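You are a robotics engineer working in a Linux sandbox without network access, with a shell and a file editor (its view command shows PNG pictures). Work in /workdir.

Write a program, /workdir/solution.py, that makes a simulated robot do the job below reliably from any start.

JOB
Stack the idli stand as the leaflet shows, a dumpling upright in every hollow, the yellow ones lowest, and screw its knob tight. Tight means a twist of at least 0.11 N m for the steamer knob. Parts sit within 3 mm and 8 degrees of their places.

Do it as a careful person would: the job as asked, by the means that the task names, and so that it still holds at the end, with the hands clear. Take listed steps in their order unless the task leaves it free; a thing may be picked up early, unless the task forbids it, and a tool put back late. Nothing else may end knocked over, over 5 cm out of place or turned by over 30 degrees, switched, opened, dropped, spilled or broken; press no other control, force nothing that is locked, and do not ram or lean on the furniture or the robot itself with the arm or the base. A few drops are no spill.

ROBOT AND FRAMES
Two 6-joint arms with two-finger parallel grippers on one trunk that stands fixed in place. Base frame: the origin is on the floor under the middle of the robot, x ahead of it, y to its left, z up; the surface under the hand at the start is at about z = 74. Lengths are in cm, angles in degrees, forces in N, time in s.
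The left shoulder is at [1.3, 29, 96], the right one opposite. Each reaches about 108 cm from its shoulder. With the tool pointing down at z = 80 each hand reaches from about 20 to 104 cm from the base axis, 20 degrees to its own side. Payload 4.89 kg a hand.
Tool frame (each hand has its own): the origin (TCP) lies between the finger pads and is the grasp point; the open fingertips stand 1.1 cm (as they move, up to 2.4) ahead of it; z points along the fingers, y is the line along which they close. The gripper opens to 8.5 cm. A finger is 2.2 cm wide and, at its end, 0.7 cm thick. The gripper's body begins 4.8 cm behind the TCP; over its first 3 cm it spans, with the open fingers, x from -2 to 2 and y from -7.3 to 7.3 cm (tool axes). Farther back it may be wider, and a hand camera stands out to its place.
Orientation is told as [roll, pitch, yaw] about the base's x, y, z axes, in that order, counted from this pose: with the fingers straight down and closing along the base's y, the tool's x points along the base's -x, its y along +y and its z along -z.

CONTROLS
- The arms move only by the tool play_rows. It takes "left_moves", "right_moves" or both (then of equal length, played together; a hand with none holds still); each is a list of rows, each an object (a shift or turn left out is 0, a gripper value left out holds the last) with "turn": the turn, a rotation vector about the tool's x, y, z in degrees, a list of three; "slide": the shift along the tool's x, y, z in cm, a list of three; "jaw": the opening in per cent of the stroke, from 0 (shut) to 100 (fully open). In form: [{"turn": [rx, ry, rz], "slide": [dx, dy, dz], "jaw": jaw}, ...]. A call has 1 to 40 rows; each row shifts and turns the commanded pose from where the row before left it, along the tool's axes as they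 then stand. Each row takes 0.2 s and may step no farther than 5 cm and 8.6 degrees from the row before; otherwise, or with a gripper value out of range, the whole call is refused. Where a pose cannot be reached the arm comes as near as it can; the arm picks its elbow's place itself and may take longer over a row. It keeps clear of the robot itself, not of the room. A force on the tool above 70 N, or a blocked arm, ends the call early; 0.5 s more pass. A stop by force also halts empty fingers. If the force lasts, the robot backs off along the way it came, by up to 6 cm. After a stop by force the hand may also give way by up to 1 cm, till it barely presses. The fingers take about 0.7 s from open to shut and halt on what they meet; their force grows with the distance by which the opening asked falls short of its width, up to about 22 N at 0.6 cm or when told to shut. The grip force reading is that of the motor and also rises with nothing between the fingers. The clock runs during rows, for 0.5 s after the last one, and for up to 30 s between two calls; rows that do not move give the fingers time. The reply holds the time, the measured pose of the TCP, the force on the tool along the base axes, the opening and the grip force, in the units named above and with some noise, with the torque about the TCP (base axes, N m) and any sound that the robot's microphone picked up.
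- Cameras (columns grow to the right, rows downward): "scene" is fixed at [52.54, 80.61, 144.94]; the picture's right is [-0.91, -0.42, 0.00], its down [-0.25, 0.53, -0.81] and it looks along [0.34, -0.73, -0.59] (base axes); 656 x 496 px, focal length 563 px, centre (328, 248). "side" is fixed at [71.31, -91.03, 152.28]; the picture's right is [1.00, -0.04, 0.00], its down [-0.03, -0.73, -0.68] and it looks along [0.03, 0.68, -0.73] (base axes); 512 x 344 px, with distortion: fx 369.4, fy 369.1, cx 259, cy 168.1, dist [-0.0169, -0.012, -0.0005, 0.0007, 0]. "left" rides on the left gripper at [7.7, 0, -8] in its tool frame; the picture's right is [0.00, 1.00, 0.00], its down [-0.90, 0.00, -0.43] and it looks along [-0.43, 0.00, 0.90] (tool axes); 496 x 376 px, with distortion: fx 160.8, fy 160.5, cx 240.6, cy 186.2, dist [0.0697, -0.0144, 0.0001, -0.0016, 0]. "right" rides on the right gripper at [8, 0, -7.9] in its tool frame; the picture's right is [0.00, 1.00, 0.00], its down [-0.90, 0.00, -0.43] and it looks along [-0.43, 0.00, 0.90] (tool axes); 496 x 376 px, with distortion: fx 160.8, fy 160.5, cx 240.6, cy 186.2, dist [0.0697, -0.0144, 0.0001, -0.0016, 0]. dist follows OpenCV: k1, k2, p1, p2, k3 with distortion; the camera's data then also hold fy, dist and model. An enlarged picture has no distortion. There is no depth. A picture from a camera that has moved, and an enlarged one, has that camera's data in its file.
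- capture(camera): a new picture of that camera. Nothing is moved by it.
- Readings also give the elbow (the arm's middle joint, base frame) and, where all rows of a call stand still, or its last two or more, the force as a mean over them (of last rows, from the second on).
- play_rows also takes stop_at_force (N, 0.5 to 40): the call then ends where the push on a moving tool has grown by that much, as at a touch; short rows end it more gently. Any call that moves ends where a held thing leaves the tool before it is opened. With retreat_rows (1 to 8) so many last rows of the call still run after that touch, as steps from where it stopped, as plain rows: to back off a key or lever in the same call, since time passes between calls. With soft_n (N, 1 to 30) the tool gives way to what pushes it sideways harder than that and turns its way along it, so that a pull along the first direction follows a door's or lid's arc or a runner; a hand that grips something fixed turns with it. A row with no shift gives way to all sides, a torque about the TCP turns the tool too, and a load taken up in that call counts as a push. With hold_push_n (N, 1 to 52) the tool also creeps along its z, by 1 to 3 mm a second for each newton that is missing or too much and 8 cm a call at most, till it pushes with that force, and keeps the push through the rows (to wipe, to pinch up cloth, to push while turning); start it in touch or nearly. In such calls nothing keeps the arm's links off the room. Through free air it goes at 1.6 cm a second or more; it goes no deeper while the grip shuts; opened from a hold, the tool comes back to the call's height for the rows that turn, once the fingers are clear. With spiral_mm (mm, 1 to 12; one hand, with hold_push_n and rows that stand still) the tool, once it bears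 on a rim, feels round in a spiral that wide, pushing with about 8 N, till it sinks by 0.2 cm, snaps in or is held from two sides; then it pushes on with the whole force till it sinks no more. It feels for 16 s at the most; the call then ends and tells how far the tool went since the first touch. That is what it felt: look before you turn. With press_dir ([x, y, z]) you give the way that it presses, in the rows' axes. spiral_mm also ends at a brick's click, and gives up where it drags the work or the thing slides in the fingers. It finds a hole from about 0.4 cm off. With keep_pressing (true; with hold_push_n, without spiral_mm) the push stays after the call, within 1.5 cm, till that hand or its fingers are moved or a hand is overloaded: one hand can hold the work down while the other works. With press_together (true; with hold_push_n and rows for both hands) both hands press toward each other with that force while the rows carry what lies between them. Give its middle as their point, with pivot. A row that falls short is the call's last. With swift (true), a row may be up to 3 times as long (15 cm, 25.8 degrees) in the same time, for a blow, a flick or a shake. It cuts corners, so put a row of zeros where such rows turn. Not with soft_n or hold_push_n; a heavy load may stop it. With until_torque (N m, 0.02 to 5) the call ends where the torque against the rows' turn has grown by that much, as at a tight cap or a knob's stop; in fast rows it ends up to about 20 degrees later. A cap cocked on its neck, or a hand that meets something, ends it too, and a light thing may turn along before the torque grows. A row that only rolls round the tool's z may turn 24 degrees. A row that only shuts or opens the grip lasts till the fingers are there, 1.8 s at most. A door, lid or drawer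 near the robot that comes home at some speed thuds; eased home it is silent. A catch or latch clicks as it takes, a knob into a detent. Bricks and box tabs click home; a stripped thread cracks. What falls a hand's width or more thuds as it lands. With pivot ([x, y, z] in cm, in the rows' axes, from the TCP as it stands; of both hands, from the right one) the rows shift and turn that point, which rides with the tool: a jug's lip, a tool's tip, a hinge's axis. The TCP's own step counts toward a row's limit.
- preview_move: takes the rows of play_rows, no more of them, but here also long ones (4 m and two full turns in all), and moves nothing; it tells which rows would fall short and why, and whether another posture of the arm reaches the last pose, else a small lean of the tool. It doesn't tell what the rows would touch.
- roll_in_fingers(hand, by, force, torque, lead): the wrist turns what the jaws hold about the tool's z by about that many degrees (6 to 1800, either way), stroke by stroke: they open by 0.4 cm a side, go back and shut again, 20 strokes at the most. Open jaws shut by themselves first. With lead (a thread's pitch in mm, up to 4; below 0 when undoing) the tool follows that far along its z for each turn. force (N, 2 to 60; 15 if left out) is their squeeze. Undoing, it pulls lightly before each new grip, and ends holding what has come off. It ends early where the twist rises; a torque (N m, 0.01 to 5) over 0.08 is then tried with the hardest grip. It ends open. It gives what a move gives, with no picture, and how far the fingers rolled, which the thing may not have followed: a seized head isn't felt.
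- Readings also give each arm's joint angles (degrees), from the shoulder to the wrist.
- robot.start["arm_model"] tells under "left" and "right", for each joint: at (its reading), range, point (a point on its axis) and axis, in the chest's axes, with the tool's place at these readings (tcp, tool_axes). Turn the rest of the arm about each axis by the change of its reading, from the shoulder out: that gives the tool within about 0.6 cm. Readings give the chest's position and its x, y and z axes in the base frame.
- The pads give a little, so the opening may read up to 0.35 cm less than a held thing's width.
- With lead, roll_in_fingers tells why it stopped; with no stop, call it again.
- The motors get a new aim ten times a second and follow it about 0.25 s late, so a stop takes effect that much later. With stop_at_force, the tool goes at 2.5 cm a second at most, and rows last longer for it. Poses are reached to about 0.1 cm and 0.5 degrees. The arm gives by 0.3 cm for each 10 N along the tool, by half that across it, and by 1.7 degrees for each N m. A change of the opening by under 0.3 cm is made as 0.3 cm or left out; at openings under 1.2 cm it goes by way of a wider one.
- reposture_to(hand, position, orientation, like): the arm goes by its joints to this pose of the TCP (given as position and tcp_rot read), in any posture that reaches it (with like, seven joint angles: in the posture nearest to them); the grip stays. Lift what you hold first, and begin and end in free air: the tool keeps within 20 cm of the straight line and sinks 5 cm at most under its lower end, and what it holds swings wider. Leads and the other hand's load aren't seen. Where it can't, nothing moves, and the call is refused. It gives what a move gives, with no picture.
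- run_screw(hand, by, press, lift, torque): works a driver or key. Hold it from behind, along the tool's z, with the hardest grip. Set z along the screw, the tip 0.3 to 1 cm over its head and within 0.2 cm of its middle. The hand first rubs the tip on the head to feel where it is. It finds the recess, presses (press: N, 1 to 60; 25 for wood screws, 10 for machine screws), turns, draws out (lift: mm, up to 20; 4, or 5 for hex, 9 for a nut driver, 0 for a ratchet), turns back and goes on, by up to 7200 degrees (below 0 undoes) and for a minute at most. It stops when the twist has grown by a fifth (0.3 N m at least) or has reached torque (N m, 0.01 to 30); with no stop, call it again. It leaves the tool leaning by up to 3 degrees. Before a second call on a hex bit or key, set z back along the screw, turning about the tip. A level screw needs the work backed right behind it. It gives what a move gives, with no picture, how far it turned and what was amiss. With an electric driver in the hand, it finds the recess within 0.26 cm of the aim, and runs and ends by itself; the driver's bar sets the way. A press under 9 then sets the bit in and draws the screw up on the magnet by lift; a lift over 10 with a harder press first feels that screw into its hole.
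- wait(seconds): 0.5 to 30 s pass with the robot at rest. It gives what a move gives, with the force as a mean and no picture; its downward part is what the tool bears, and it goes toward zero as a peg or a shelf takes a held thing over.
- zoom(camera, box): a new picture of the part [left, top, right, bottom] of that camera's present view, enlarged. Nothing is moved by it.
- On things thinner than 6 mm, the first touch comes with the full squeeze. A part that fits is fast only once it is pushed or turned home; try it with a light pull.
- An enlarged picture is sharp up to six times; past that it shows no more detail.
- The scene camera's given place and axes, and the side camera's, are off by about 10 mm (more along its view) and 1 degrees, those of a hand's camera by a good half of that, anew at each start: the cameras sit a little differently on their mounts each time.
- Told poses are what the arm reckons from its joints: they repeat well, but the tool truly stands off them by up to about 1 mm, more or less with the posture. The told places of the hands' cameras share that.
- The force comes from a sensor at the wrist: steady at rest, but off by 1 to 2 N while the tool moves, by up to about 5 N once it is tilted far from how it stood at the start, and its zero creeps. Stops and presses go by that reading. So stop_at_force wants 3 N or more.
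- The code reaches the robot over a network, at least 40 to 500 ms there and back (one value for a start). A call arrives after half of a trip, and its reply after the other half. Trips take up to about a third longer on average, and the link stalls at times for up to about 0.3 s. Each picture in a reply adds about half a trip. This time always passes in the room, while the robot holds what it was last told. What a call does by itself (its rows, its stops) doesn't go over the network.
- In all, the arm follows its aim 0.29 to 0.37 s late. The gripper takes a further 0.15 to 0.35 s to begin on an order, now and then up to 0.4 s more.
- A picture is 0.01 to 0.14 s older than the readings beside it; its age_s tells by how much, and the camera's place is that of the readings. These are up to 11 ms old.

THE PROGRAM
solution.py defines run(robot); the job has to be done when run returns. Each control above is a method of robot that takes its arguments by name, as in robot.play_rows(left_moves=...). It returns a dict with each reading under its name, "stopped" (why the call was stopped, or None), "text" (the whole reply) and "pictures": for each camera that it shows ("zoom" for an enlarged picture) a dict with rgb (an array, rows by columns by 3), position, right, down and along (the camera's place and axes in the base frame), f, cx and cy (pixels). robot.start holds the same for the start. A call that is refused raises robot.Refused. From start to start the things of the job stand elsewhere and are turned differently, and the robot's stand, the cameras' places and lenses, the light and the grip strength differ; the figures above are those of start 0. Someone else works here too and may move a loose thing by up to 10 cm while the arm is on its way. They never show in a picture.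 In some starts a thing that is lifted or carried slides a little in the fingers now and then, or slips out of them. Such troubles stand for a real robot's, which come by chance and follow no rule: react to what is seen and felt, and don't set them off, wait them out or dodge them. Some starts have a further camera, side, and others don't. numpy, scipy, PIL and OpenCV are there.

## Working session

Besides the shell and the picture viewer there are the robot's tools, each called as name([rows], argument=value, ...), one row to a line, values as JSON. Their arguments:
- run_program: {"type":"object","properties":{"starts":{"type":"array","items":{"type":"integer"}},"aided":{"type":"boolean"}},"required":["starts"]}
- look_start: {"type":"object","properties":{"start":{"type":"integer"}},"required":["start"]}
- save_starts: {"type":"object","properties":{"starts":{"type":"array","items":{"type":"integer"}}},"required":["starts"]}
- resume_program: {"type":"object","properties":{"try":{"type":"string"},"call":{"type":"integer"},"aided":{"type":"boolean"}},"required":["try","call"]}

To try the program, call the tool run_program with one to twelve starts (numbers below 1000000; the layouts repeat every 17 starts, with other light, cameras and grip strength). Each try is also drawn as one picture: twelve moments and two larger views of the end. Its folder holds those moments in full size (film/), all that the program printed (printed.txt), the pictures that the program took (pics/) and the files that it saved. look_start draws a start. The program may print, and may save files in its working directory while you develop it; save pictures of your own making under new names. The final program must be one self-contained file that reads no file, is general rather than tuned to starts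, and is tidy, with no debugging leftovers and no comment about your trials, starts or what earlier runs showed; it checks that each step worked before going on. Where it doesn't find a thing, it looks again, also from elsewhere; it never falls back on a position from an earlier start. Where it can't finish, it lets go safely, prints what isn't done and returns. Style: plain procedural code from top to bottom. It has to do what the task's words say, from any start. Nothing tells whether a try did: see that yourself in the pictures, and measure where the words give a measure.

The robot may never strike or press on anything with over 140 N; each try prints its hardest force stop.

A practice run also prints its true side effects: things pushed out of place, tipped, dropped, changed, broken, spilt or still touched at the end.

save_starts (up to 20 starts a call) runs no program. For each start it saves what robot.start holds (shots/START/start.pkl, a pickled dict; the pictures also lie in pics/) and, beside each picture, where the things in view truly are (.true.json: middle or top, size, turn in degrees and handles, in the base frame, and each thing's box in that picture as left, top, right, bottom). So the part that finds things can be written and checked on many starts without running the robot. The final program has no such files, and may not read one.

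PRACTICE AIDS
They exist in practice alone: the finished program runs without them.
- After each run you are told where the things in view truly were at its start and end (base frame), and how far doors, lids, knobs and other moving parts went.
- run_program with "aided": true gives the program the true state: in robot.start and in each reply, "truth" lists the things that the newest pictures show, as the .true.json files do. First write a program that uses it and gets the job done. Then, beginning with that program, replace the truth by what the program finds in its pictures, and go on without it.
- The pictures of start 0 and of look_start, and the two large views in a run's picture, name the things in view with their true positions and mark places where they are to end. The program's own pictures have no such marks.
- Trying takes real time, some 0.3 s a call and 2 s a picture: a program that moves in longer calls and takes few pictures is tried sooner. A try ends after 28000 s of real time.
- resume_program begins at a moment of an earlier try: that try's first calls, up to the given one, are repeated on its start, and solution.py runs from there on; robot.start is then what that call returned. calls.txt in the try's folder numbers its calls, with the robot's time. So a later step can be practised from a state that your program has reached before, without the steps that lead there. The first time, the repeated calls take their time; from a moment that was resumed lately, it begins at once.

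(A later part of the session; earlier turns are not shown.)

run_program(starts=[17,18,19,20,21,22,23,24,27,28,29,30], aided=true)

```text
start 17: the program ran to its end; ended at 146 s after 76 calls; force stops 0; side effects: none; picture: runs/009_start17/film.png
truly, at the start (base frame, cm): steamer foot middle [86.6, -7.2, 81.9], turned 18.0 degrees; short spacer middle [70.5, -18.5, 75.0], turned -94.0 degrees; steamer plate middle [72.0, 12.0, 75.2], turned -90.0 degrees; round dumpling middle [98.2, -28.6, 75.5], turned 39.0 degrees; round dumpling middle [72.6, -57.6, 75.5], turned 130.0 degrees; round dumpling middle [81.9, -19.3, 75.5], turned 109.0 degrees; round dumpling middle [65.6, -43.8, 76.5], turned -2.0 degrees; long spacer middle [68.5, -12.4, 76.2], turned -59.0 degrees; steamer plate middle [83.3, 35.9, 75.2], turned -42.0 degrees; pointed dumpling middle [63.9, -57.3, 75.8], turned -39.0 degrees; pointed dumpling middle [74.4, -10.6, 75.8], turned 70.0 degrees; pointed dumpling middle [89.9, -43.9, 75.8], turned 61.0 degrees; pointed dumpling middle [96.1, -21.8, 75.8], turned -81.0 degrees; long spacer middle [74.6, -5.1, 76.2], turned -52.0 degrees; steamer plate middle [92.0, 19.0, 75.2], turned -50.0 degrees; pointed dumpling middle [100.6, -35.7, 75.8], turned 7.0 degrees
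truly, at the end (base frame, cm): steamer foot middle [86.6, -7.2, 81.9], turned 18.0 degrees; short spacer middle [70.5, -18.5, 75.0], turned -94.0 degrees; steamer plate middle [72.0, 12.0, 75.2], turned -90.0 degrees; round dumpling middle [98.2, -28.6, 75.5], turned 39.0 degrees; round dumpling middle [72.6, -57.6, 75.5], turned 130.0 degrees; round dumpling middle [81.9, -19.3, 75.5], turned 109.0 degrees; round dumpling middle [65.6, -43.8, 76.5], turned -2.0 degrees; long spacer middle [68.5, -12.4, 76.2], turned -59.0 degrees; steamer plate middle [83.3, 35.9, 75.2], turned -42.0 degrees; pointed dumpling middle [63.9, -57.3, 75.8], turned -39.0 degrees; pointed dumpling middle [74.4, -10.6, 75.8], turned 70.0 degrees; pointed dumpling middle [89.9, -43.9, 75.8], turned 61.0 degrees; pointed dumpling middle [96.1, -21.8, 75.8], turned -81.0 degrees; long spacer middle [74.6, -5.1, 76.2], turned -52.0 degrees; steamer plate middle [92.0, 19.0, 75.2], turned -50.0 degrees; pointed dumpling middle [100.6, -35.7, 75.8], turned 7.0 degrees
no view cr3

start 18: the program ran to its end; ended at 142 s after 76 calls; force stops 0; side effects: none; picture: runs/009_start18/film.png
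truly, at the start (base frame, cm): steamer foot middle [88.2, -2.8, 81.9], turned 175.0 degrees; short spacer middle [102.4, -15.0, 75.0], turned 132.0 degrees; steamer plate middle [72.0, 17.0, 75.2], turned -90.0 degrees; round dumpling middle [75.7, 3.7, 75.5], turned 145.0 degrees; round dumpling middle [75.6, -8.4, 75.5], turned 70.0 degrees; round dumpling middle [99.7, -8.0, 75.5], turned 38.0 degrees; round dumpling middle [73.9, -31.6, 76.5], turned 105.0 degrees; long spacer middle [64.9, -9.2, 76.2], turned -176.0 degrees; steamer plate middle [76.8, 41.2, 75.2], turned -95.0 degrees; pointed dumpling middle [81.9, -29.2, 76.8], turned 145.0 degrees; pointed dumpling middle [91.6, -28.4, 75.8], turned -108.0 degrees; pointed dumpling middle [69.9, -37.4, 76.8], turned -154.0 degrees; pointed dumpling middle [108.5, -37.5, 75.8], turned 1.0 degrees; long spacer middle [66.7, 4.3, 76.2], turned -98.0 degrees; steamer plate middle [92.0, 24.0, 75.2], turned -50.0 degrees; pointed dumpling middle [81.9, -51.6, 75.8], turned -156.0 degrees
truly, at the end (base frame, cm): steamer foot middle [88.2, -2.8, 81.9], turned 175.0 degrees; short spacer middle [102.4, -15.0, 75.0], turned 132.0 degrees; steamer plate middle [72.0, 17.0, 75.2], turned -90.0 degrees; round dumpling middle [75.7, 3.7, 75.5], turned 145.0 degrees; round dumpling middle [75.6, -8.4, 75.5], turned 70.0 degrees; round dumpling middle [99.7, -8.0, 75.5], turned 38.0 degrees; round dumpling middle [73.9, -31.6, 76.5], turned 105.0 degrees; long spacer middle [64.9, -9.2, 76.2], turned -176.0 degrees; steamer plate middle [76.8, 41.2, 75.2], turned -95.0 degrees; pointed dumpling middle [81.9, -29.2, 76.8], turned 145.0 degrees; pointed dumpling middle [91.6, -28.4, 75.8], turned -108.0 degrees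; pointed dumpling middle [69.9, -37.4, 76.8], turned -154.0 degrees; pointed dumpling middle [108.5, -37.5, 75.8], turned 1.0 degrees; long spacer middle [66.7, 4.3, 76.2], turned -98.0 degrees; steamer plate middle [92.0, 24.0, 75.2], turned -50.0 degrees; pointed dumpling middle [81.9, -51.6, 75.8], turned -156.0 degrees
no view cr3

start 19: the program ran to its end; ended at 150 s after 82 calls; force stops 0; side effects: none; picture: runs/009_start19/film.png
truly, at the start (base frame, cm): steamer foot middle [83.4, 7.8, 81.9], turned -96.0 degrees; short spacer middle [68.1, 6.9, 75.0], turned -33.0 degrees; steamer plate middle [72.0, 27.0, 75.2], turned -90.0 degrees; round dumpling middle [96.3, 4.5, 75.5], turned 10.0 degrees; round dumpling middle [90.2, -4.3, 75.5], turned 136.0 degrees; round dumpling middle [62.5, 5.1, 75.5], turned 94.0 degrees; round dumpling middle [59.4, -11.5, 75.6], turned 123.0 degrees; long spacer middle [63.4, 10.5, 76.2], turned 121.0 degrees; steamer plate middle [75.1, 47.9, 75.2], turned -78.0 degrees; pointed dumpling middle [68.7, -14.2, 76.8], turned 53.0 degrees; pointed dumpling middle [72.5, -25.9, 76.8], turned 76.0 degrees; pointed dumpling middle [91.3, -10.9, 75.8], turned 16.0 degrees; pointed dumpling middle [83.0, -31.0, 76.8], turned 73.0 degrees; long spacer middle [70.1, 2.5, 76.2], turned 93.0 degrees; steamer plate middle [105.8, 35.3, 75.2], turned -168.0 degrees; pointed dumpling middle [81.5, -42.9, 75.8], turned -131.0 degrees
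truly, at the end (base frame, cm): steamer foot middle [83.4, 7.8, 81.9], turned -96.0 degrees; short spacer middle [68.1, 6.9, 75.0], turned -33.0 degrees; steamer plate middle [72.0, 27.0, 75.2], turned -90.0 degrees; round dumpling middle [96.3, 4.5, 75.5], turned 10.0 degrees; round dumpling middle [90.2, -4.3, 75.5], turned 136.0 degrees; round dumpling middle [62.5, 5.1, 75.5], turned 94.0 degrees; round dumpling middle [59.4, -11.5, 75.6], turned 123.0 degrees; long spacer middle [63.4, 10.5, 76.2], turned 121.0 degrees; steamer plate middle [75.1, 47.9, 75.2], turned -78.0 degrees; pointed dumpling middle [68.7, -14.2, 76.8], turned 53.0 degrees; pointed dumpling middle [72.5, -25.9, 76.8], turned 76.0 degrees; pointed dumpling middle [91.3, -10.9, 75.8], turned 16.0 degrees; pointed dumpling middle [83.0, -31.0, 76.8], turned 73.0 degrees; long spacer middle [70.1, 2.5, 76.2], turned 93.0 degrees; steamer plate middle [105.8, 35.3, 75.2], turned -168.0 degrees; pointed dumpling middle [81.5, -42.9, 75.8], turned -131.0 degrees
no view cr3

start 20: the program ran to its end; ended at 142 s after 76 calls; force stops 0; side effects: none; picture: runs/009_start20/film.png
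truly, at the start (base frame, cm): steamer foot middle [91.9, -3.8, 81.9], turned 106.0 degrees; short spacer middle [85.4, -16.4, 75.0], turned 58.0 degrees; steamer plate middle [71.5, 6.8, 75.2], turned -91.0 degrees; round dumpling middle [94.6, -24.1, 75.5], turned 4.0 degrees; round dumpling middle [78.3, -10.8, 75.5], turned 134.0 degrees; round dumpling middle [72.7, -53.2, 75.5], turned 163.0 degrees; round dumpling middle [79.6, -47.8, 76.5], turned 9.0 degrees; long spacer middle [77.1, -19.7, 76.2], turned -168.0 degrees; steamer plate middle [75.8, 35.4, 75.2], turned -67.0 degrees; pointed dumpling middle [99.3, -41.3, 75.8], turned -155.0 degrees; pointed dumpling middle [74.8, -41.5, 76.8], turned 118.0 degrees; pointed dumpling middle [67.8, -33.9, 76.8], turned -59.0 degrees; pointed dumpling middle [82.5, -54.2, 75.8], turned 60.0 degrees; long spacer middle [65.3, -18.9, 76.2], turned -35.0 degrees; steamer plate middle [92.0, 19.0, 75.2], turned -50.0 degrees; pointed dumpling middle [66.0, -53.1, 75.8], turned -165.0 degrees
truly, at the end (base frame, cm): steamer foot middle [91.9, -3.8, 81.9], turned 106.0 degrees; short spacer middle [85.4, -16.4, 75.0], turned 58.0 degrees; steamer plate middle [71.5, 6.8, 75.2], turned -91.0 degrees; round dumpling middle [94.6, -24.1, 75.5], turned 4.0 degrees; round dumpling middle [78.3, -10.8, 75.5], turned 134.0 degrees; round dumpling middle [72.7, -53.2, 75.5], turned 163.0 degrees; round dumpling middle [79.6, -47.8, 76.5], turned 9.0 degrees; long spacer middle [77.1, -19.7, 76.2], turned -168.0 degrees; steamer plate middle [75.8, 35.4, 75.2], turned -67.0 degrees; pointed dumpling middle [99.3, -41.3, 75.8], turned -155.0 degrees; pointed dumpling middle [74.8, -41.5, 76.8], turned 118.0 degrees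; pointed dumpling middle [67.8, -33.9, 76.8], turned -59.0 degrees; pointed dumpling middle [82.5, -54.2, 75.8], turned 60.0 degrees; long spacer middle [65.3, -18.9, 76.2], turned -35.0 degrees; steamer plate middle [92.0, 19.0, 75.2], turned -50.0 degrees; pointed dumpling middle [66.0, -53.1, 75.8], turned -165.0 degrees
no view cr3

start 21: the program ran to its end; ended at 169 s after 82 calls; force stops 0; side effects: none; picture: runs/009_start21/film.png
truly, at the start (base frame, cm): steamer foot middle [75.6, -2.1, 81.9], turned 177.0 degrees; short spacer middle [79.5, -12.0, 75.0], turned 169.0 degrees; steamer plate middle [72.0, 17.0, 75.2], turned -90.0 degrees; round dumpling middle [74.3, -46.7, 76.5], turned 13.0 degrees; round dumpling middle [89.7, -4.0, 75.5], turned 48.0 degrees; round dumpling middle [88.3, -14.6, 75.5], turned -44.0 degrees; round dumpling middle [66.0, -53.8, 75.5], turned 42.0 degrees; long spacer middle [70.5, -13.4, 76.2], turned 134.0 degrees; steamer plate middle [81.2, 42.3, 75.2], turned -63.0 degrees; pointed dumpling middle [66.8, -29.9, 76.8], turned -91.0 degrees; pointed dumpling middle [100.2, -39.4, 75.8], turned -98.0 degrees; pointed dumpling middle [78.2, -20.9, 76.8], turned -45.0 degrees; pointed dumpling middle [98.6, -32.9, 75.8], turned 73.0 degrees; long spacer middle [61.9, -11.1, 76.2], turned -33.0 degrees; steamer plate middle [92.0, 24.0, 75.2], turned -50.0 degrees; pointed dumpling middle [68.8, -50.6, 75.6], turned -28.0 degrees
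truly, at the end (base frame, cm): steamer foot middle [75.6, -2.1, 81.9], turned 177.0 degrees; short spacer middle [79.5, -12.0, 75.0], turned 169.0 degrees; steamer plate middle [72.0, 17.0, 75.2], turned -90.0 degrees; round dumpling middle [74.3, -46.7, 76.5], turned 13.0 degrees; round dumpling middle [89.7, -4.0, 75.5], turned 48.0 degrees; round dumpling middle [88.3, -14.6, 75.5], turned -44.0 degrees; round dumpling middle [66.0, -53.8, 75.5], turned 42.0 degrees; long spacer middle [70.5, -13.4, 76.2], turned 134.0 degrees; steamer plate middle [81.2, 42.3, 75.2], turned -63.0 degrees; pointed dumpling middle [66.8, -29.9, 76.8], turned -91.0 degrees; pointed dumpling middle [100.2, -39.4, 75.8], turned -98.0 degrees; pointed dumpling middle [78.2, -20.9, 76.8], turned -45.0 degrees; pointed dumpling middle [98.6, -32.9, 75.8], turned 73.0 degrees; long spacer middle [61.9, -11.1, 76.2], turned -33.0 degrees; steamer plate middle [92.0, 24.0, 75.2], turned -50.0 degrees; pointed dumpling middle [68.8, -50.6, 75.6], turned -28.0 degrees
no view cr3

start 22: the program ran to its end; ended at 162 s after 80 calls; force stops 0; side effects: none; picture: runs/009_start22/film.png
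truly, at the start (base frame, cm): steamer foot middle [73.9, -13.6, 81.9], turned -90.0 degrees; short spacer middle [92.1, 8.2, 75.0], turned 65.0 degrees; steamer plate middle [74.0, 10.7, 75.2], turned -91.0 degrees; round dumpling middle [73.8, -2.3, 75.5], turned 89.0 degrees; round dumpling middle [94.0, -28.4, 75.5], turned 169.0 degrees; round dumpling middle [89.1, -19.6, 75.5], turned -40.0 degrees; round dumpling middle [78.7, -29.7, 76.5], turned 21.0 degrees; long spacer middle [83.6, -7.6, 76.2], turned 9.0 degrees; steamer plate middle [76.6, 36.6, 75.2], turned -93.0 degrees; pointed dumpling middle [96.4, -18.0, 75.8], turned -121.0 degrees; pointed dumpling middle [85.1, -36.9, 76.0], turned -162.0 degrees; pointed dumpling middle [65.4, -44.2, 76.8], turned -123.0 degrees; pointed dumpling middle [62.7, -23.1, 76.8], turned -173.0 degrees; long spacer middle [90.3, -6.1, 76.2], turned 0.0 degrees; steamer plate middle [98.0, 27.5, 75.2], turned -88.0 degrees; pointed dumpling middle [97.0, -41.1, 75.8], turned -10.0 degrees
truly, at the end (base frame, cm): steamer foot middle [73.9, -13.6, 81.9], turned -90.0 degrees; short spacer middle [92.1, 8.2, 75.0], turned 65.0 degrees; steamer plate middle [74.0, 10.7, 75.2], turned -91.0 degrees; round dumpling middle [73.8, -2.3, 75.5], turned 89.0 degrees; round dumpling middle [94.0, -28.4, 75.5], turned 169.0 degrees; round dumpling middle [89.1, -19.6, 75.5], turned -40.0 degrees; round dumpling middle [78.7, -29.7, 76.5], turned 21.0 degrees; long spacer middle [83.6, -7.6, 76.2], turned 9.0 degrees; steamer plate middle [76.6, 36.6, 75.2], turned -93.0 degrees; pointed dumpling middle [96.4, -18.0, 75.8], turned -121.0 degrees; pointed dumpling middle [85.1, -36.9, 76.0], turned -162.0 degrees; pointed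 dumpling middle [65.4, -44.2, 76.8], turned -123.0 degrees; pointed dumpling middle [62.7, -23.1, 76.8], turned -173.0 degrees; long spacer middle [90.3, -6.1, 76.2], turned 0.0 degrees; steamer plate middle [98.0, 27.5, 75.2], turned -88.0 degrees; pointed dumpling middle [97.0, -41.1, 75.8], turned -10.0 degrees
no view cl3
no view cr3

start 23: the program ran to its end; ended at 152 s after 80 calls; force stops 0; side effects: none; picture: runs/009_start23/film.png
truly, at the start (base frame, cm): steamer foot middle [96.7, -11.8, 81.9], turned 169.0 degrees; short spacer middle [84.4, -3.5, 75.0], turned 81.0 degrees; steamer plate middle [72.0, 7.0, 75.2], turned -90.0 degrees; round dumpling middle [72.7, -22.2, 75.5], turned -135.0 degrees; round dumpling middle [73.3, -67.1, 75.5], turned -49.0 degrees; round dumpling middle [94.9, -33.5, 75.5], turned -180.0 degrees; round dumpling middle [89.6, -25.1, 75.5], turned 123.0 degrees; long spacer middle [63.9, -6.4, 76.2], turned 174.0 degrees; steamer plate middle [76.7, 29.4, 75.2], turned -75.0 degrees; pointed dumpling middle [68.6, -43.7, 76.8], turned 60.0 degrees; pointed dumpling middle [70.2, -15.8, 75.8], turned -77.0 degrees; pointed dumpling middle [96.0, -56.8, 75.8], turned 98.0 degrees; pointed dumpling middle [82.5, -59.8, 75.8], turned -38.0 degrees; long spacer middle [64.5, -22.3, 76.2], turned 97.0 degrees; steamer plate middle [92.0, 14.0, 75.2], turned -50.0 degrees; pointed dumpling middle [77.4, -16.2, 75.8], turned 82.0 degrees
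truly, at the end (base frame, cm): steamer foot middle [96.7, -11.8, 81.9], turned 169.0 degrees; short spacer middle [84.4, -3.5, 75.0], turned 81.0 degrees; steamer plate middle [72.0, 7.0, 75.2], turned -90.0 degrees; round dumpling middle [72.7, -22.2, 75.5], turned -135.0 degrees; round dumpling middle [73.3, -67.1, 75.5], turned -49.0 degrees; round dumpling middle [94.9, -33.5, 75.5], turned -180.0 degrees; round dumpling middle [89.6, -25.1, 75.5], turned 123.0 degrees; long spacer middle [63.9, -6.4, 76.2], turned 174.0 degrees; steamer plate middle [76.7, 29.4, 75.2], turned -75.0 degrees; pointed dumpling middle [68.6, -43.7, 76.8], turned 60.0 degrees; pointed dumpling middle [70.2, -15.8, 75.8], turned -77.0 degrees; pointed dumpling middle [96.0, -56.8, 75.8], turned 98.0 degrees; pointed dumpling middle [82.5, -59.8, 75.8], turned -38.0 degrees; long spacer middle [64.5, -22.3, 76.2], turned 97.0 degrees; steamer plate middle [92.0, 14.0, 75.2], turned -50.0 degrees; pointed dumpling middle [77.4, -16.2, 75.8], turned 82.0 degrees
no view cl3
no view cr3

start 24: the program ran to its end; ended at 157 s after 82 calls; force stops 0; side effects: none; picture: runs/009_start24/film.png
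truly, at the start (base frame, cm): steamer foot middle [73.5, -3.5, 81.9], turned 4.0 degrees; short spacer middle [61.3, -10.4, 75.0], turned 21.0 degrees; steamer plate middle [71.4, 16.4, 75.2], turned -91.0 degrees; round dumpling middle [60.7, -26.4, 75.6], turned 84.0 degrees; round dumpling middle [97.6, -10.8, 75.5], turned -31.0 degrees; round dumpling middle [90.3, -40.1, 75.5], turned 0.0 degrees; round dumpling middle [78.9, -54.9, 75.5], turned -140.0 degrees; long spacer middle [86.8, -2.9, 76.2], turned -67.0 degrees; steamer plate middle [78.3, 40.4, 75.2], turned -38.0 degrees; pointed dumpling middle [87.9, -10.2, 75.8], turned 35.0 degrees; pointed dumpling middle [79.0, -26.5, 76.8], turned 36.0 degrees; pointed dumpling middle [85.7, -46.6, 75.8], turned -34.0 degrees; pointed dumpling middle [70.7, -35.0, 76.8], turned -174.0 degrees; long spacer middle [62.4, -2.6, 76.2], turned -129.0 degrees; steamer plate middle [92.0, 24.0, 75.2], turned -50.0 degrees; pointed dumpling middle [94.8, -34.2, 75.8], turned 150.0 degrees
truly, at the end (base frame, cm): steamer foot middle [73.5, -3.5, 81.9], turned 4.0 degrees; short spacer middle [61.3, -10.4, 75.0], turned 21.0 degrees; steamer plate middle [71.4, 16.4, 75.2], turned -91.0 degrees; round dumpling middle [60.7, -26.4, 75.6], turned 84.0 degrees; round dumpling middle [97.6, -10.8, 75.5], turned -31.0 degrees; round dumpling middle [90.3, -40.1, 75.5], turned 0.0 degrees; round dumpling middle [78.9, -54.9, 75.5], turned -140.0 degrees; long spacer middle [86.8, -2.9, 76.2], turned -67.0 degrees; steamer plate middle [78.3, 40.4, 75.2], turned -38.0 degrees; pointed dumpling middle [87.9, -10.2, 75.8], turned 35.0 degrees; pointed dumpling middle [79.0, -26.5, 76.8], turned 36.0 degrees; pointed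 dumpling middle [85.7, -46.6, 75.8], turned -34.0 degrees; pointed dumpling middle [70.7, -35.0, 76.8], turned -174.0 degrees; long spacer middle [62.4, -2.6, 76.2], turned -129.0 degrees; steamer plate middle [92.0, 24.0, 75.2], turned -50.0 degrees; pointed dumpling middle [94.8, -34.2, 75.8], turned 150.0 degrees
no view cr3

start 27: the program ran to its end; ended at 152 s after 82 calls; force stops 0; side effects: none; picture: runs/009_start27/film.png
truly, at the start (base frame, cm): steamer foot middle [76.6, -7.0, 81.9], turned 100.0 degrees; short spacer middle [89.6, -6.3, 75.0], turned -145.0 degrees; steamer plate middle [72.0, 12.0, 75.2], turned -90.0 degrees; round dumpling middle [73.5, -48.8, 76.5], turned -137.0 degrees; round dumpling middle [91.9, -43.2, 75.5], turned 175.0 degrees; round dumpling middle [87.6, -35.8, 75.5], turned -86.0 degrees; round dumpling middle [62.2, -40.0, 76.5], turned 25.0 degrees; long spacer middle [64.8, -6.4, 76.2], turned 167.0 degrees; steamer plate middle [77.5, 37.2, 75.2], turned -46.0 degrees; pointed dumpling middle [87.0, -28.4, 75.8], turned -98.0 degrees; pointed dumpling middle [79.9, -55.5, 75.8], turned 90.0 degrees; pointed dumpling middle [101.0, -43.0, 75.8], turned 50.0 degrees; pointed dumpling middle [78.1, -18.2, 75.3], turned 9.0 degrees; long spacer middle [86.8, -45.5, 76.2], turned 140.0 degrees; steamer plate middle [92.5, 20.5, 75.2], turned -52.0 degrees; pointed dumpling middle [101.3, -13.3, 75.8], turned 165.0 degrees
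truly, at the end (base frame, cm): steamer foot middle [76.6, -7.0, 81.9], turned 100.0 degrees; short spacer middle [89.6, -6.3, 75.0], turned -145.0 degrees; steamer plate middle [72.0, 12.0, 75.2], turned -90.0 degrees; round dumpling middle [73.5, -48.8, 76.5], turned -137.0 degrees; round dumpling middle [91.9, -43.2, 75.5], turned 175.0 degrees; round dumpling middle [87.6, -35.8, 75.5], turned -86.0 degrees; round dumpling middle [62.2, -40.0, 76.5], turned 25.0 degrees; long spacer middle [64.8, -6.4, 76.2], turned 167.0 degrees; steamer plate middle [77.5, 37.2, 75.2], turned -46.0 degrees; pointed dumpling middle [87.0, -28.4, 75.8], turned -98.0 degrees; pointed dumpling middle [79.9, -55.5, 75.8], turned 90.0 degrees; pointed dumpling middle [101.0, -43.0, 75.8], turned 50.0 degrees; pointed dumpling middle [78.1, -18.2, 75.3], turned 9.0 degrees; long spacer middle [86.8, -45.5, 76.2], turned 140.0 degrees; steamer plate middle [92.5, 20.5, 75.2], turned -52.0 degrees; pointed dumpling middle [101.3, -13.3, 75.8], turned 165.0 degrees
no view cr3

start 28: the program ran to its end; ended at 156 s after 80 calls; force stops 0; side effects: none; picture: runs/009_start28/film.png
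truly, at the start (base frame, cm): steamer foot middle [94.5, -24.6, 81.9], turned -114.0 degrees; short spacer middle [59.5, -1.0, 75.0], turned -1.0 degrees; steamer plate middle [74.0, 9.3, 75.2], turned -10.0 degrees; round dumpling middle [80.6, -29.9, 76.5], turned 6.0 degrees; round dumpling middle [64.4, -31.8, 76.5], turned -31.0 degrees; round dumpling middle [94.0, -1.7, 75.5], turned 169.0 degrees; round dumpling middle [62.8, -50.1, 75.5], turned -143.0 degrees; long spacer middle [65.1, -5.7, 76.2], turned 120.0 degrees; steamer plate middle [72.1, 35.6, 75.2], turned -90.0 degrees; pointed dumpling middle [75.1, -31.2, 76.8], turned 106.0 degrees; pointed dumpling middle [79.1, -37.6, 76.8], turned 23.0 degrees; pointed dumpling middle [69.8, -15.2, 76.0], turned -156.0 degrees; pointed dumpling middle [75.5, -54.5, 75.8], turned 166.0 degrees; long spacer middle [63.4, -11.2, 76.2], turned -95.0 degrees; steamer plate middle [106.7, 31.0, 75.2], turned -26.0 degrees; pointed dumpling middle [91.4, -47.9, 75.8], turned -64.0 degrees
truly, at the end (base frame, cm): steamer foot middle [94.5, -24.6, 81.9], turned -114.0 degrees; short spacer middle [59.5, -1.0, 75.0], turned -1.0 degrees; steamer plate middle [74.0, 9.3, 75.2], turned -10.0 degrees; round dumpling middle [80.6, -29.9, 76.5], turned 6.0 degrees; round dumpling middle [64.4, -31.8, 76.5], turned -31.0 degrees; round dumpling middle [94.0, -1.7, 75.5], turned 169.0 degrees; round dumpling middle [62.8, -50.1, 75.5], turned -143.0 degrees; long spacer middle [65.1, -5.7, 76.2], turned 120.0 degrees; steamer plate middle [72.1, 35.6, 75.2], turned -90.0 degrees; pointed dumpling middle [75.1, -31.2, 76.8], turned 106.0 degrees; pointed dumpling middle [79.1, -37.6, 76.8], turned 23.0 degrees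; pointed dumpling middle [69.8, -15.2, 76.0], turned -156.0 degrees; pointed dumpling middle [75.5, -54.5, 75.8], turned 166.0 degrees; long spacer middle [63.4, -11.2, 76.2], turned -95.0 degrees; steamer plate middle [106.7, 31.0, 75.2], turned -26.0 degrees; pointed dumpling middle [91.4, -47.9, 75.8], turned -64.0 degrees
no view cl3
no view cr3

start 29: the program ran to its end; ended at 136 s after 76 calls; force stops 0; side effects: none; picture: runs/009_start29/film.png
truly, at the start (base frame, cm): steamer foot middle [85.1, -7.8, 81.9], turned -71.0 degrees; short spacer middle [58.4, 14.4, 75.0], turned 44.0 degrees; steamer plate middle [72.0, 12.0, 75.2], turned -90.0 degrees; round dumpling middle [89.8, -48.9, 75.5], turned -126.0 degrees; round dumpling middle [73.7, -23.0, 76.5], turned 51.0 degrees; round dumpling middle [91.7, -26.3, 75.5], turned 129.0 degrees; round dumpling middle [80.7, -40.2, 76.5], turned -134.0 degrees; long spacer middle [69.0, -16.7, 76.2], turned 11.0 degrees; steamer plate middle [78.7, 37.9, 75.2], turned -46.0 degrees; pointed dumpling middle [70.4, -3.4, 75.8], turned 87.0 degrees; pointed dumpling middle [64.1, -9.5, 75.8], turned 65.0 degrees; pointed dumpling middle [60.1, -33.0, 75.8], turned -165.0 degrees; pointed dumpling middle [93.3, -34.6, 75.8], turned -20.0 degrees; long spacer middle [65.5, -1.5, 76.2], turned 114.0 degrees; steamer plate middle [93.3, 20.7, 75.2], turned -53.0 degrees; pointed dumpling middle [66.7, -39.7, 76.8], turned -153.0 degrees
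truly, at the end (base frame, cm): steamer foot middle [80.5, -5.4, 81.9], turned -71.0 degrees; short spacer middle [58.4, 14.4, 75.0], turned 44.0 degrees; steamer plate middle [72.0, 12.0, 75.2], turned -90.0 degrees; round dumpling middle [89.8, -48.9, 75.5], turned -126.0 degrees; round dumpling middle [73.7, -23.0, 76.5], turned 51.0 degrees; round dumpling middle [91.7, -26.3, 75.5], turned 129.0 degrees; round dumpling middle [80.7, -40.2, 76.5], turned -134.0 degrees; long spacer middle [69.0, -16.7, 76.2], turned 11.0 degrees; steamer plate middle [78.7, 37.9, 75.2], turned -46.0 degrees; pointed dumpling middle [70.4, -3.4, 75.8], turned 87.0 degrees; pointed dumpling middle [64.1, -9.5, 75.8], turned 65.0 degrees; pointed dumpling middle [60.1, -33.0, 75.8], turned -165.0 degrees; pointed dumpling middle [93.3, -34.6, 75.8], turned -20.0 degrees; long spacer middle [65.5, -1.5, 76.2], turned 114.0 degrees; steamer plate middle [93.3, 20.7, 75.2], turned -53.0 degrees; pointed dumpling middle [66.7, -39.7, 76.8], turned -153.0 degrees
no view cr3

start 30: the program ran to its end; ended at 139 s after 76 calls; force stops 0; side effects: none; picture: runs/009_start30/film.png
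truly, at the start (base frame, cm): steamer foot middle [84.4, 4.5, 81.9], turned -90.0 degrees; short spacer middle [73.3, -0.2, 75.0], turned 162.0 degrees; steamer plate middle [72.6, 24.1, 75.2], turned -1.0 degrees; round dumpling middle [60.2, -27.3, 75.5], turned -163.0 degrees; round dumpling middle [60.3, -35.3, 75.5], turned 176.0 degrees; round dumpling middle [95.5, 3.2, 75.5], turned 167.0 degrees; round dumpling middle [69.9, 5.8, 75.5], turned 58.0 degrees; long spacer middle [95.5, -8.2, 76.2], turned -170.0 degrees; steamer plate middle [75.0, 47.3, 75.2], turned -6.0 degrees; pointed dumpling middle [72.5, -44.6, 75.8], turned -2.0 degrees; pointed dumpling middle [100.9, -28.5, 75.8], turned -167.0 degrees; pointed dumpling middle [77.2, -33.4, 76.8], turned 176.0 degrees; pointed dumpling middle [88.0, -14.2, 75.8], turned 2.0 degrees; long spacer middle [63.6, -1.8, 76.2], turned 82.0 degrees; steamer plate middle [107.5, 31.8, 75.2], turned 4.0 degrees; pointed dumpling middle [94.8, -40.1, 75.8], turned 166.0 degrees
truly, at the end (base frame, cm): steamer foot middle [84.4, 4.5, 81.9], turned -90.0 degrees; short spacer middle [73.3, -0.2, 75.0], turned 162.0 degrees; steamer plate middle [72.6, 24.1, 75.2], turned -1.0 degrees; round dumpling middle [60.2, -27.3, 75.5], turned -163.0 degrees; round dumpling middle [60.3, -35.3, 75.5], turned 176.0 degrees; round dumpling middle [95.5, 3.2, 75.5], turned 167.0 degrees; round dumpling middle [69.9, 5.8, 75.5], turned 58.0 degrees; long spacer middle [95.5, -8.2, 76.2], turned -170.0 degrees; steamer plate middle [75.0, 47.3, 75.2], turned -6.0 degrees; pointed dumpling middle [72.5, -44.6, 75.8], turned -2.0 degrees; pointed dumpling middle [100.9, -28.5, 75.8], turned -167.0 degrees; pointed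 dumpling middle [77.2, -33.4, 76.8], turned 176.0 degrees; pointed dumpling middle [88.0, -14.2, 75.8], turned 2.0 degrees; long spacer middle [63.6, -1.8, 76.2], turned 82.0 degrees; steamer plate middle [107.5, 31.8, 75.2], turned 4.0 degrees; pointed dumpling middle [94.8, -40.1, 75.8], turned 166.0 degrees
no view cr3
```

```bash
cd /workdir; ls; ls src dev runs; cat src/00_head.py src/10_geometry.py
```

```text
dev
pics
runs
shots
solution.py
src
start0
tools
dev:
ba.py
base.py
build.sh
dbg.py
e1.py
e2.py
e3.py
e4.py
e5.py
mk.sh
off.py
s1.py
s2.py

runs:
002_start14
003_start14
004_start14
005_start14
006_start14
007_start10
007_start4
007_start6
007_start7
008_start16
009_start17
009_start18
009_start19
009_start20
009_start21
009_start22
009_start23
009_start24
009_start27
009_start28
009_start29
009_start30

src:
00_head.py
10_geometry.py
20_motion.py
30_camera.py
"""Stacks the idli stand: spacers, plates and dumplings in the leaflet's order, then the knob.

Lengths are in cm and angles in degrees. A pose is a 4 x 4 matrix in the base frame.
"""
import itertools

import cv2
import numpy as np
from scipy import ndimage
from scipy.optimize import least_squares
from scipy.spatial.transform import Rotation

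HANDS = ("right", "left")
UP = np.array([0.0, 0.0, 1.0])

# The arms.
UPPER_ARM, FOREARM, WRIST_SIDE, WRIST_LINK, TOOL_LENGTH = 42.5, 39.2, 13.4, 10.0, 24.2
FULL_REACH = 81.2
WRIST_TURN = 168.0
STROKE = 8.5
FINGERS_DOWN = np.diag([-1.0, 1.0, -1.0, 1.0])

# The parts.
FOOT_RADIUS, BOSS_HEIGHT, ROD_RADIUS, ROD_HEIGHT = 6.6, 1.2, 0.3, 15.9
SPACER_RADIUS, BORE_RADIUS = 1.0, 0.35
SPACER_HEIGHT = {"short": 2.0, "long": 4.4}
PLATE_RADIUS, DECK_HEIGHT, DECK_THICKNESS, RIM_HEIGHT = 9.15, 1.5, 0.3, 0.9
HOLLOW_OFFSET, HOLLOW_DEPTH = 5.16, 1.2
PLATE_HOLES = np.array([[0.0, 0.0, 0.0]] + [
    [r * np.cos(np.radians(a + b)), r * np.sin(np.radians(a + b)), 0.0]
    for a in (0, 90, 180, 270) for r, b in ((2.4, 0), (6.6, 0), (7.7, 6), (7.7, -6))])
BOARD_HEIGHT = 1.0

# With the tool leaning this far, its camera looks straight down on what the fingers hold.
LEAN = 40.0
TRAVEL_HEIGHT = 23.0

S = {}


class Failed(Exception):
    """A step did not work."""


# ---------------------------------------------------------------- geometry

def unit(v):
    return v / np.linalg.norm(v, axis=-1, keepdims=True)


def wrap(angle, period=360.0):
    return (angle + period / 2) % period - period / 2


def heading(angle):
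    return np.array([np.cos(np.radians(angle)), np.sin(np.radians(angle)), 0.0])


def bearing(v):
    return np.degrees(np.arctan2(v[1], v[0]))


def span(a, b):
    """The level distance between two points."""
    return np.hypot(a[0] - b[0], a[1] - b[1])


def frame(place=(0, 0, 0), turn=(0, 0, 0)):
    """The pose at a place, turned by a rotation vector."""
    pose = np.eye(4)
    pose[:3, :3] = Rotation.from_rotvec(np.radians(turn)).as_matrix()
    pose[:3, 3] = place
    return pose


def turn_of(pose):
    return np.degrees(Rotation.from_matrix(pose[:3, :3]).as_rotvec())


def apply(pose, points):
    return np.asarray(points, float) @ pose[:3, :3].T + pose[:3, 3]


def shifted(pose, shift):
    moved = pose.copy()
    moved[:3, 3] += shift
    return moved


def tool_pose(place, roll, pitch, yaw, point=(0, 0, 0)):
    """The pose of a tool that has its given point at a place."""
    pose = np.eye(4)
    pose[:3, :3] = Rotation.from_euler("xyz", [roll, pitch, yaw], degrees=True).as_matrix()
    pose = pose @ FINGERS_DOWN
    pose[:3, 3] = np.asarray(place, float) - pose[:3, :3] @ np.asarray(point, float)
    return pose


def at_height(place, height):
    """The point over a place, so high above the table."""
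    return np.array([place[0], place[1], S["table"] + height])


# ---------------------------------------------------------------- reach and clearance

def posture(hand, pose):
    """How far the arm is stretched, how far its wrist is turned, its bearing and points along its links."""
    side = 1.0 if hand == "right" else -1.0
    shoulder = S["shoulder"][hand]
    wrist = pose[:3, 3] - TOOL_LENGTH * pose[:3, 2]
    way = bearing(wrist - shoulder) - side * np.degrees(np.arcsin(min(1.0, WRIST_SIDE / span(wrist, shoulder))))
    ahead, across = heading(way), heading(way + 90)
    link = unit(np.cross(pose[:3, 2], across))
    bend = wrist - WRIST_LINK * link
    end = bend - side * WRIST_SIDE * across
    stretch = np.linalg.norm(end - shoulder)
    twist = np.degrees(np.arctan2(np.cross(link, pose[:3, 0]) @ pose[:3, 2], -link @ pose[:3, 0]))
    rise = np.arctan2(end[2] - shoulder[2], (end - shoulder) @ ahead) + np.arccos(np.clip(
        (UPPER_ARM ** 2 + stretch ** 2 - FOREARM ** 2) / (2 * UPPER_ARM * stretch), -1, 1))
    elbow = shoulder + UPPER_ARM * (np.cos(rise) * ahead + np.sin(rise) * UP)
    links = np.vstack([np.linspace(pose[:3, 3] - 17 * pose[:3, 2], wrist, 3), np.linspace(wrist, bend, 3),
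                       np.linspace(bend, end, 4), np.linspace(end, elbow, 10)])
    return stretch, twist, way, links


def reachable(hand, pose):
    stretch, twist, _, _ = posture(hand, pose)
    return 25 < stretch < FULL_REACH and abs(twist) < WRIST_TURN


def angles_of(hand, pose):
    """Roll, pitch and yaw of a pose, the yaw counted the way that the wrist has to turn."""
    angles = Rotation.from_matrix((pose @ FINGERS_DOWN)[:3, :3]).as_euler("xyz", degrees=True)
    _, twist, way, _ = posture(hand, pose)
    angles[2] = way + twist + wrap(angles[2] - way - twist)
    return angles


def fingertip(opening):
    """How far the fingertips stand ahead of the TCP."""
    return np.sqrt(5.715 ** 2 - (opening / 2 - 0.55) ** 2) - 3.295


def hand_boxes(opening):
    """Boxes round the fingers, the body and the camera, as ranges along the tool's axes."""
    tip, pad = fingertip(opening), opening / 2
    finger = [((-1.1, 1.1), (pad, pad + 0.7), (tip - 3.8, tip)),
              ((-0.9, 0.9), (pad, pad + 1.3), (tip - 4.6, tip - 0.7)),
              ((-1.8, 1.8), (pad - 0.3, pad + 3.0), (-5.0, tip - 4.0))]
    other = [(x, (-y[1], -y[0]), z) for x, y, z in finger]
    width = 6.5 + 0.1 * opening
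    return finger + other + [((-2.0, 2.0), (-width, width), (-10.0, -4.8)), ((-4.0, 4.0), (-4.3, 4.3), (-17.0, -10.0)),
                             ((-5.8, -3.2), (-1.7, 1.7), (-12.9, -8.4)), ((3.8, 10.3), (-1.7, 1.7), (-13.0, -8.5))]


def hand_points(opening):
    key = ("hand", round(opening, 1))
    if key not in S:
        points = []
        for box in hand_boxes(opening):
            grid = np.stack(np.meshgrid(*[np.linspace(a, b, int((b - a) / 1.1) + 2) for a, b in box]), -1).reshape(-1, 3)
            points.append(grid[((grid == grid.min(0)) | (grid == grid.max(0))).any(1)])
        S[key] = np.vstack(points)
    return S[key]


def obstacles(skip=None):
    """Upright cylinders (x, y, radius, top) round the things on the table."""
    return np.array([[0.0, 0.0, 0.0, 0.0]] + [[t["at"][0], t["at"][1], radius, S["table"] + top]
                    for t in S["things"] if t is not skip for radius, top in outline_of(t)])


def outline_of(thing):
    if thing["kind"] == "foot":
        return [(FOOT_RADIUS, BOSS_HEIGHT), (1.0, ROD_HEIGHT + 0.2)] + S["stacked"]
    if thing["kind"] == "plate":
        return [(PLATE_RADIUS, DECK_HEIGHT + RIM_HEIGHT)]
    return [(1.9, 5.4)]


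def gaps(points, cylinders):
    """The distance of each point from the nearest cylinder or the leaflet."""
    out = np.hypot(points[:, None, 0] - cylinders[:, 0], points[:, None, 1] - cylinders[:, 1]) - cylinders[:, 2]
    over = points[:, None, 2] - cylinders[:, 3]
    gap = np.where((out > 0) & (over > 0), np.hypot(out, over), np.maximum(out, over)).min(1)
    return np.minimum(gap, leaflet_gap(points))


def leaflet_gap(points):
    return 104.0 + 0.3 * (points[:, 2] - S["table"]) - points[:, 0]


def clearance(hand, pose, opening, skip=None):
    """How near the hand and the arm come to the things on the table."""
    cylinders = obstacles(skip)
    points, links = apply(pose, hand_points(opening)), posture(hand, pose)[3]
    body = points[hand_points(opening)[:, 2] < -3, 2].min() - S["table"] - BOARD_HEIGHT
    return min(gaps(points, cylinders).min(), gaps(links, cylinders).min() - 6.5,
               links[:, 2].min() - S["table"] - 7.5, body)
```

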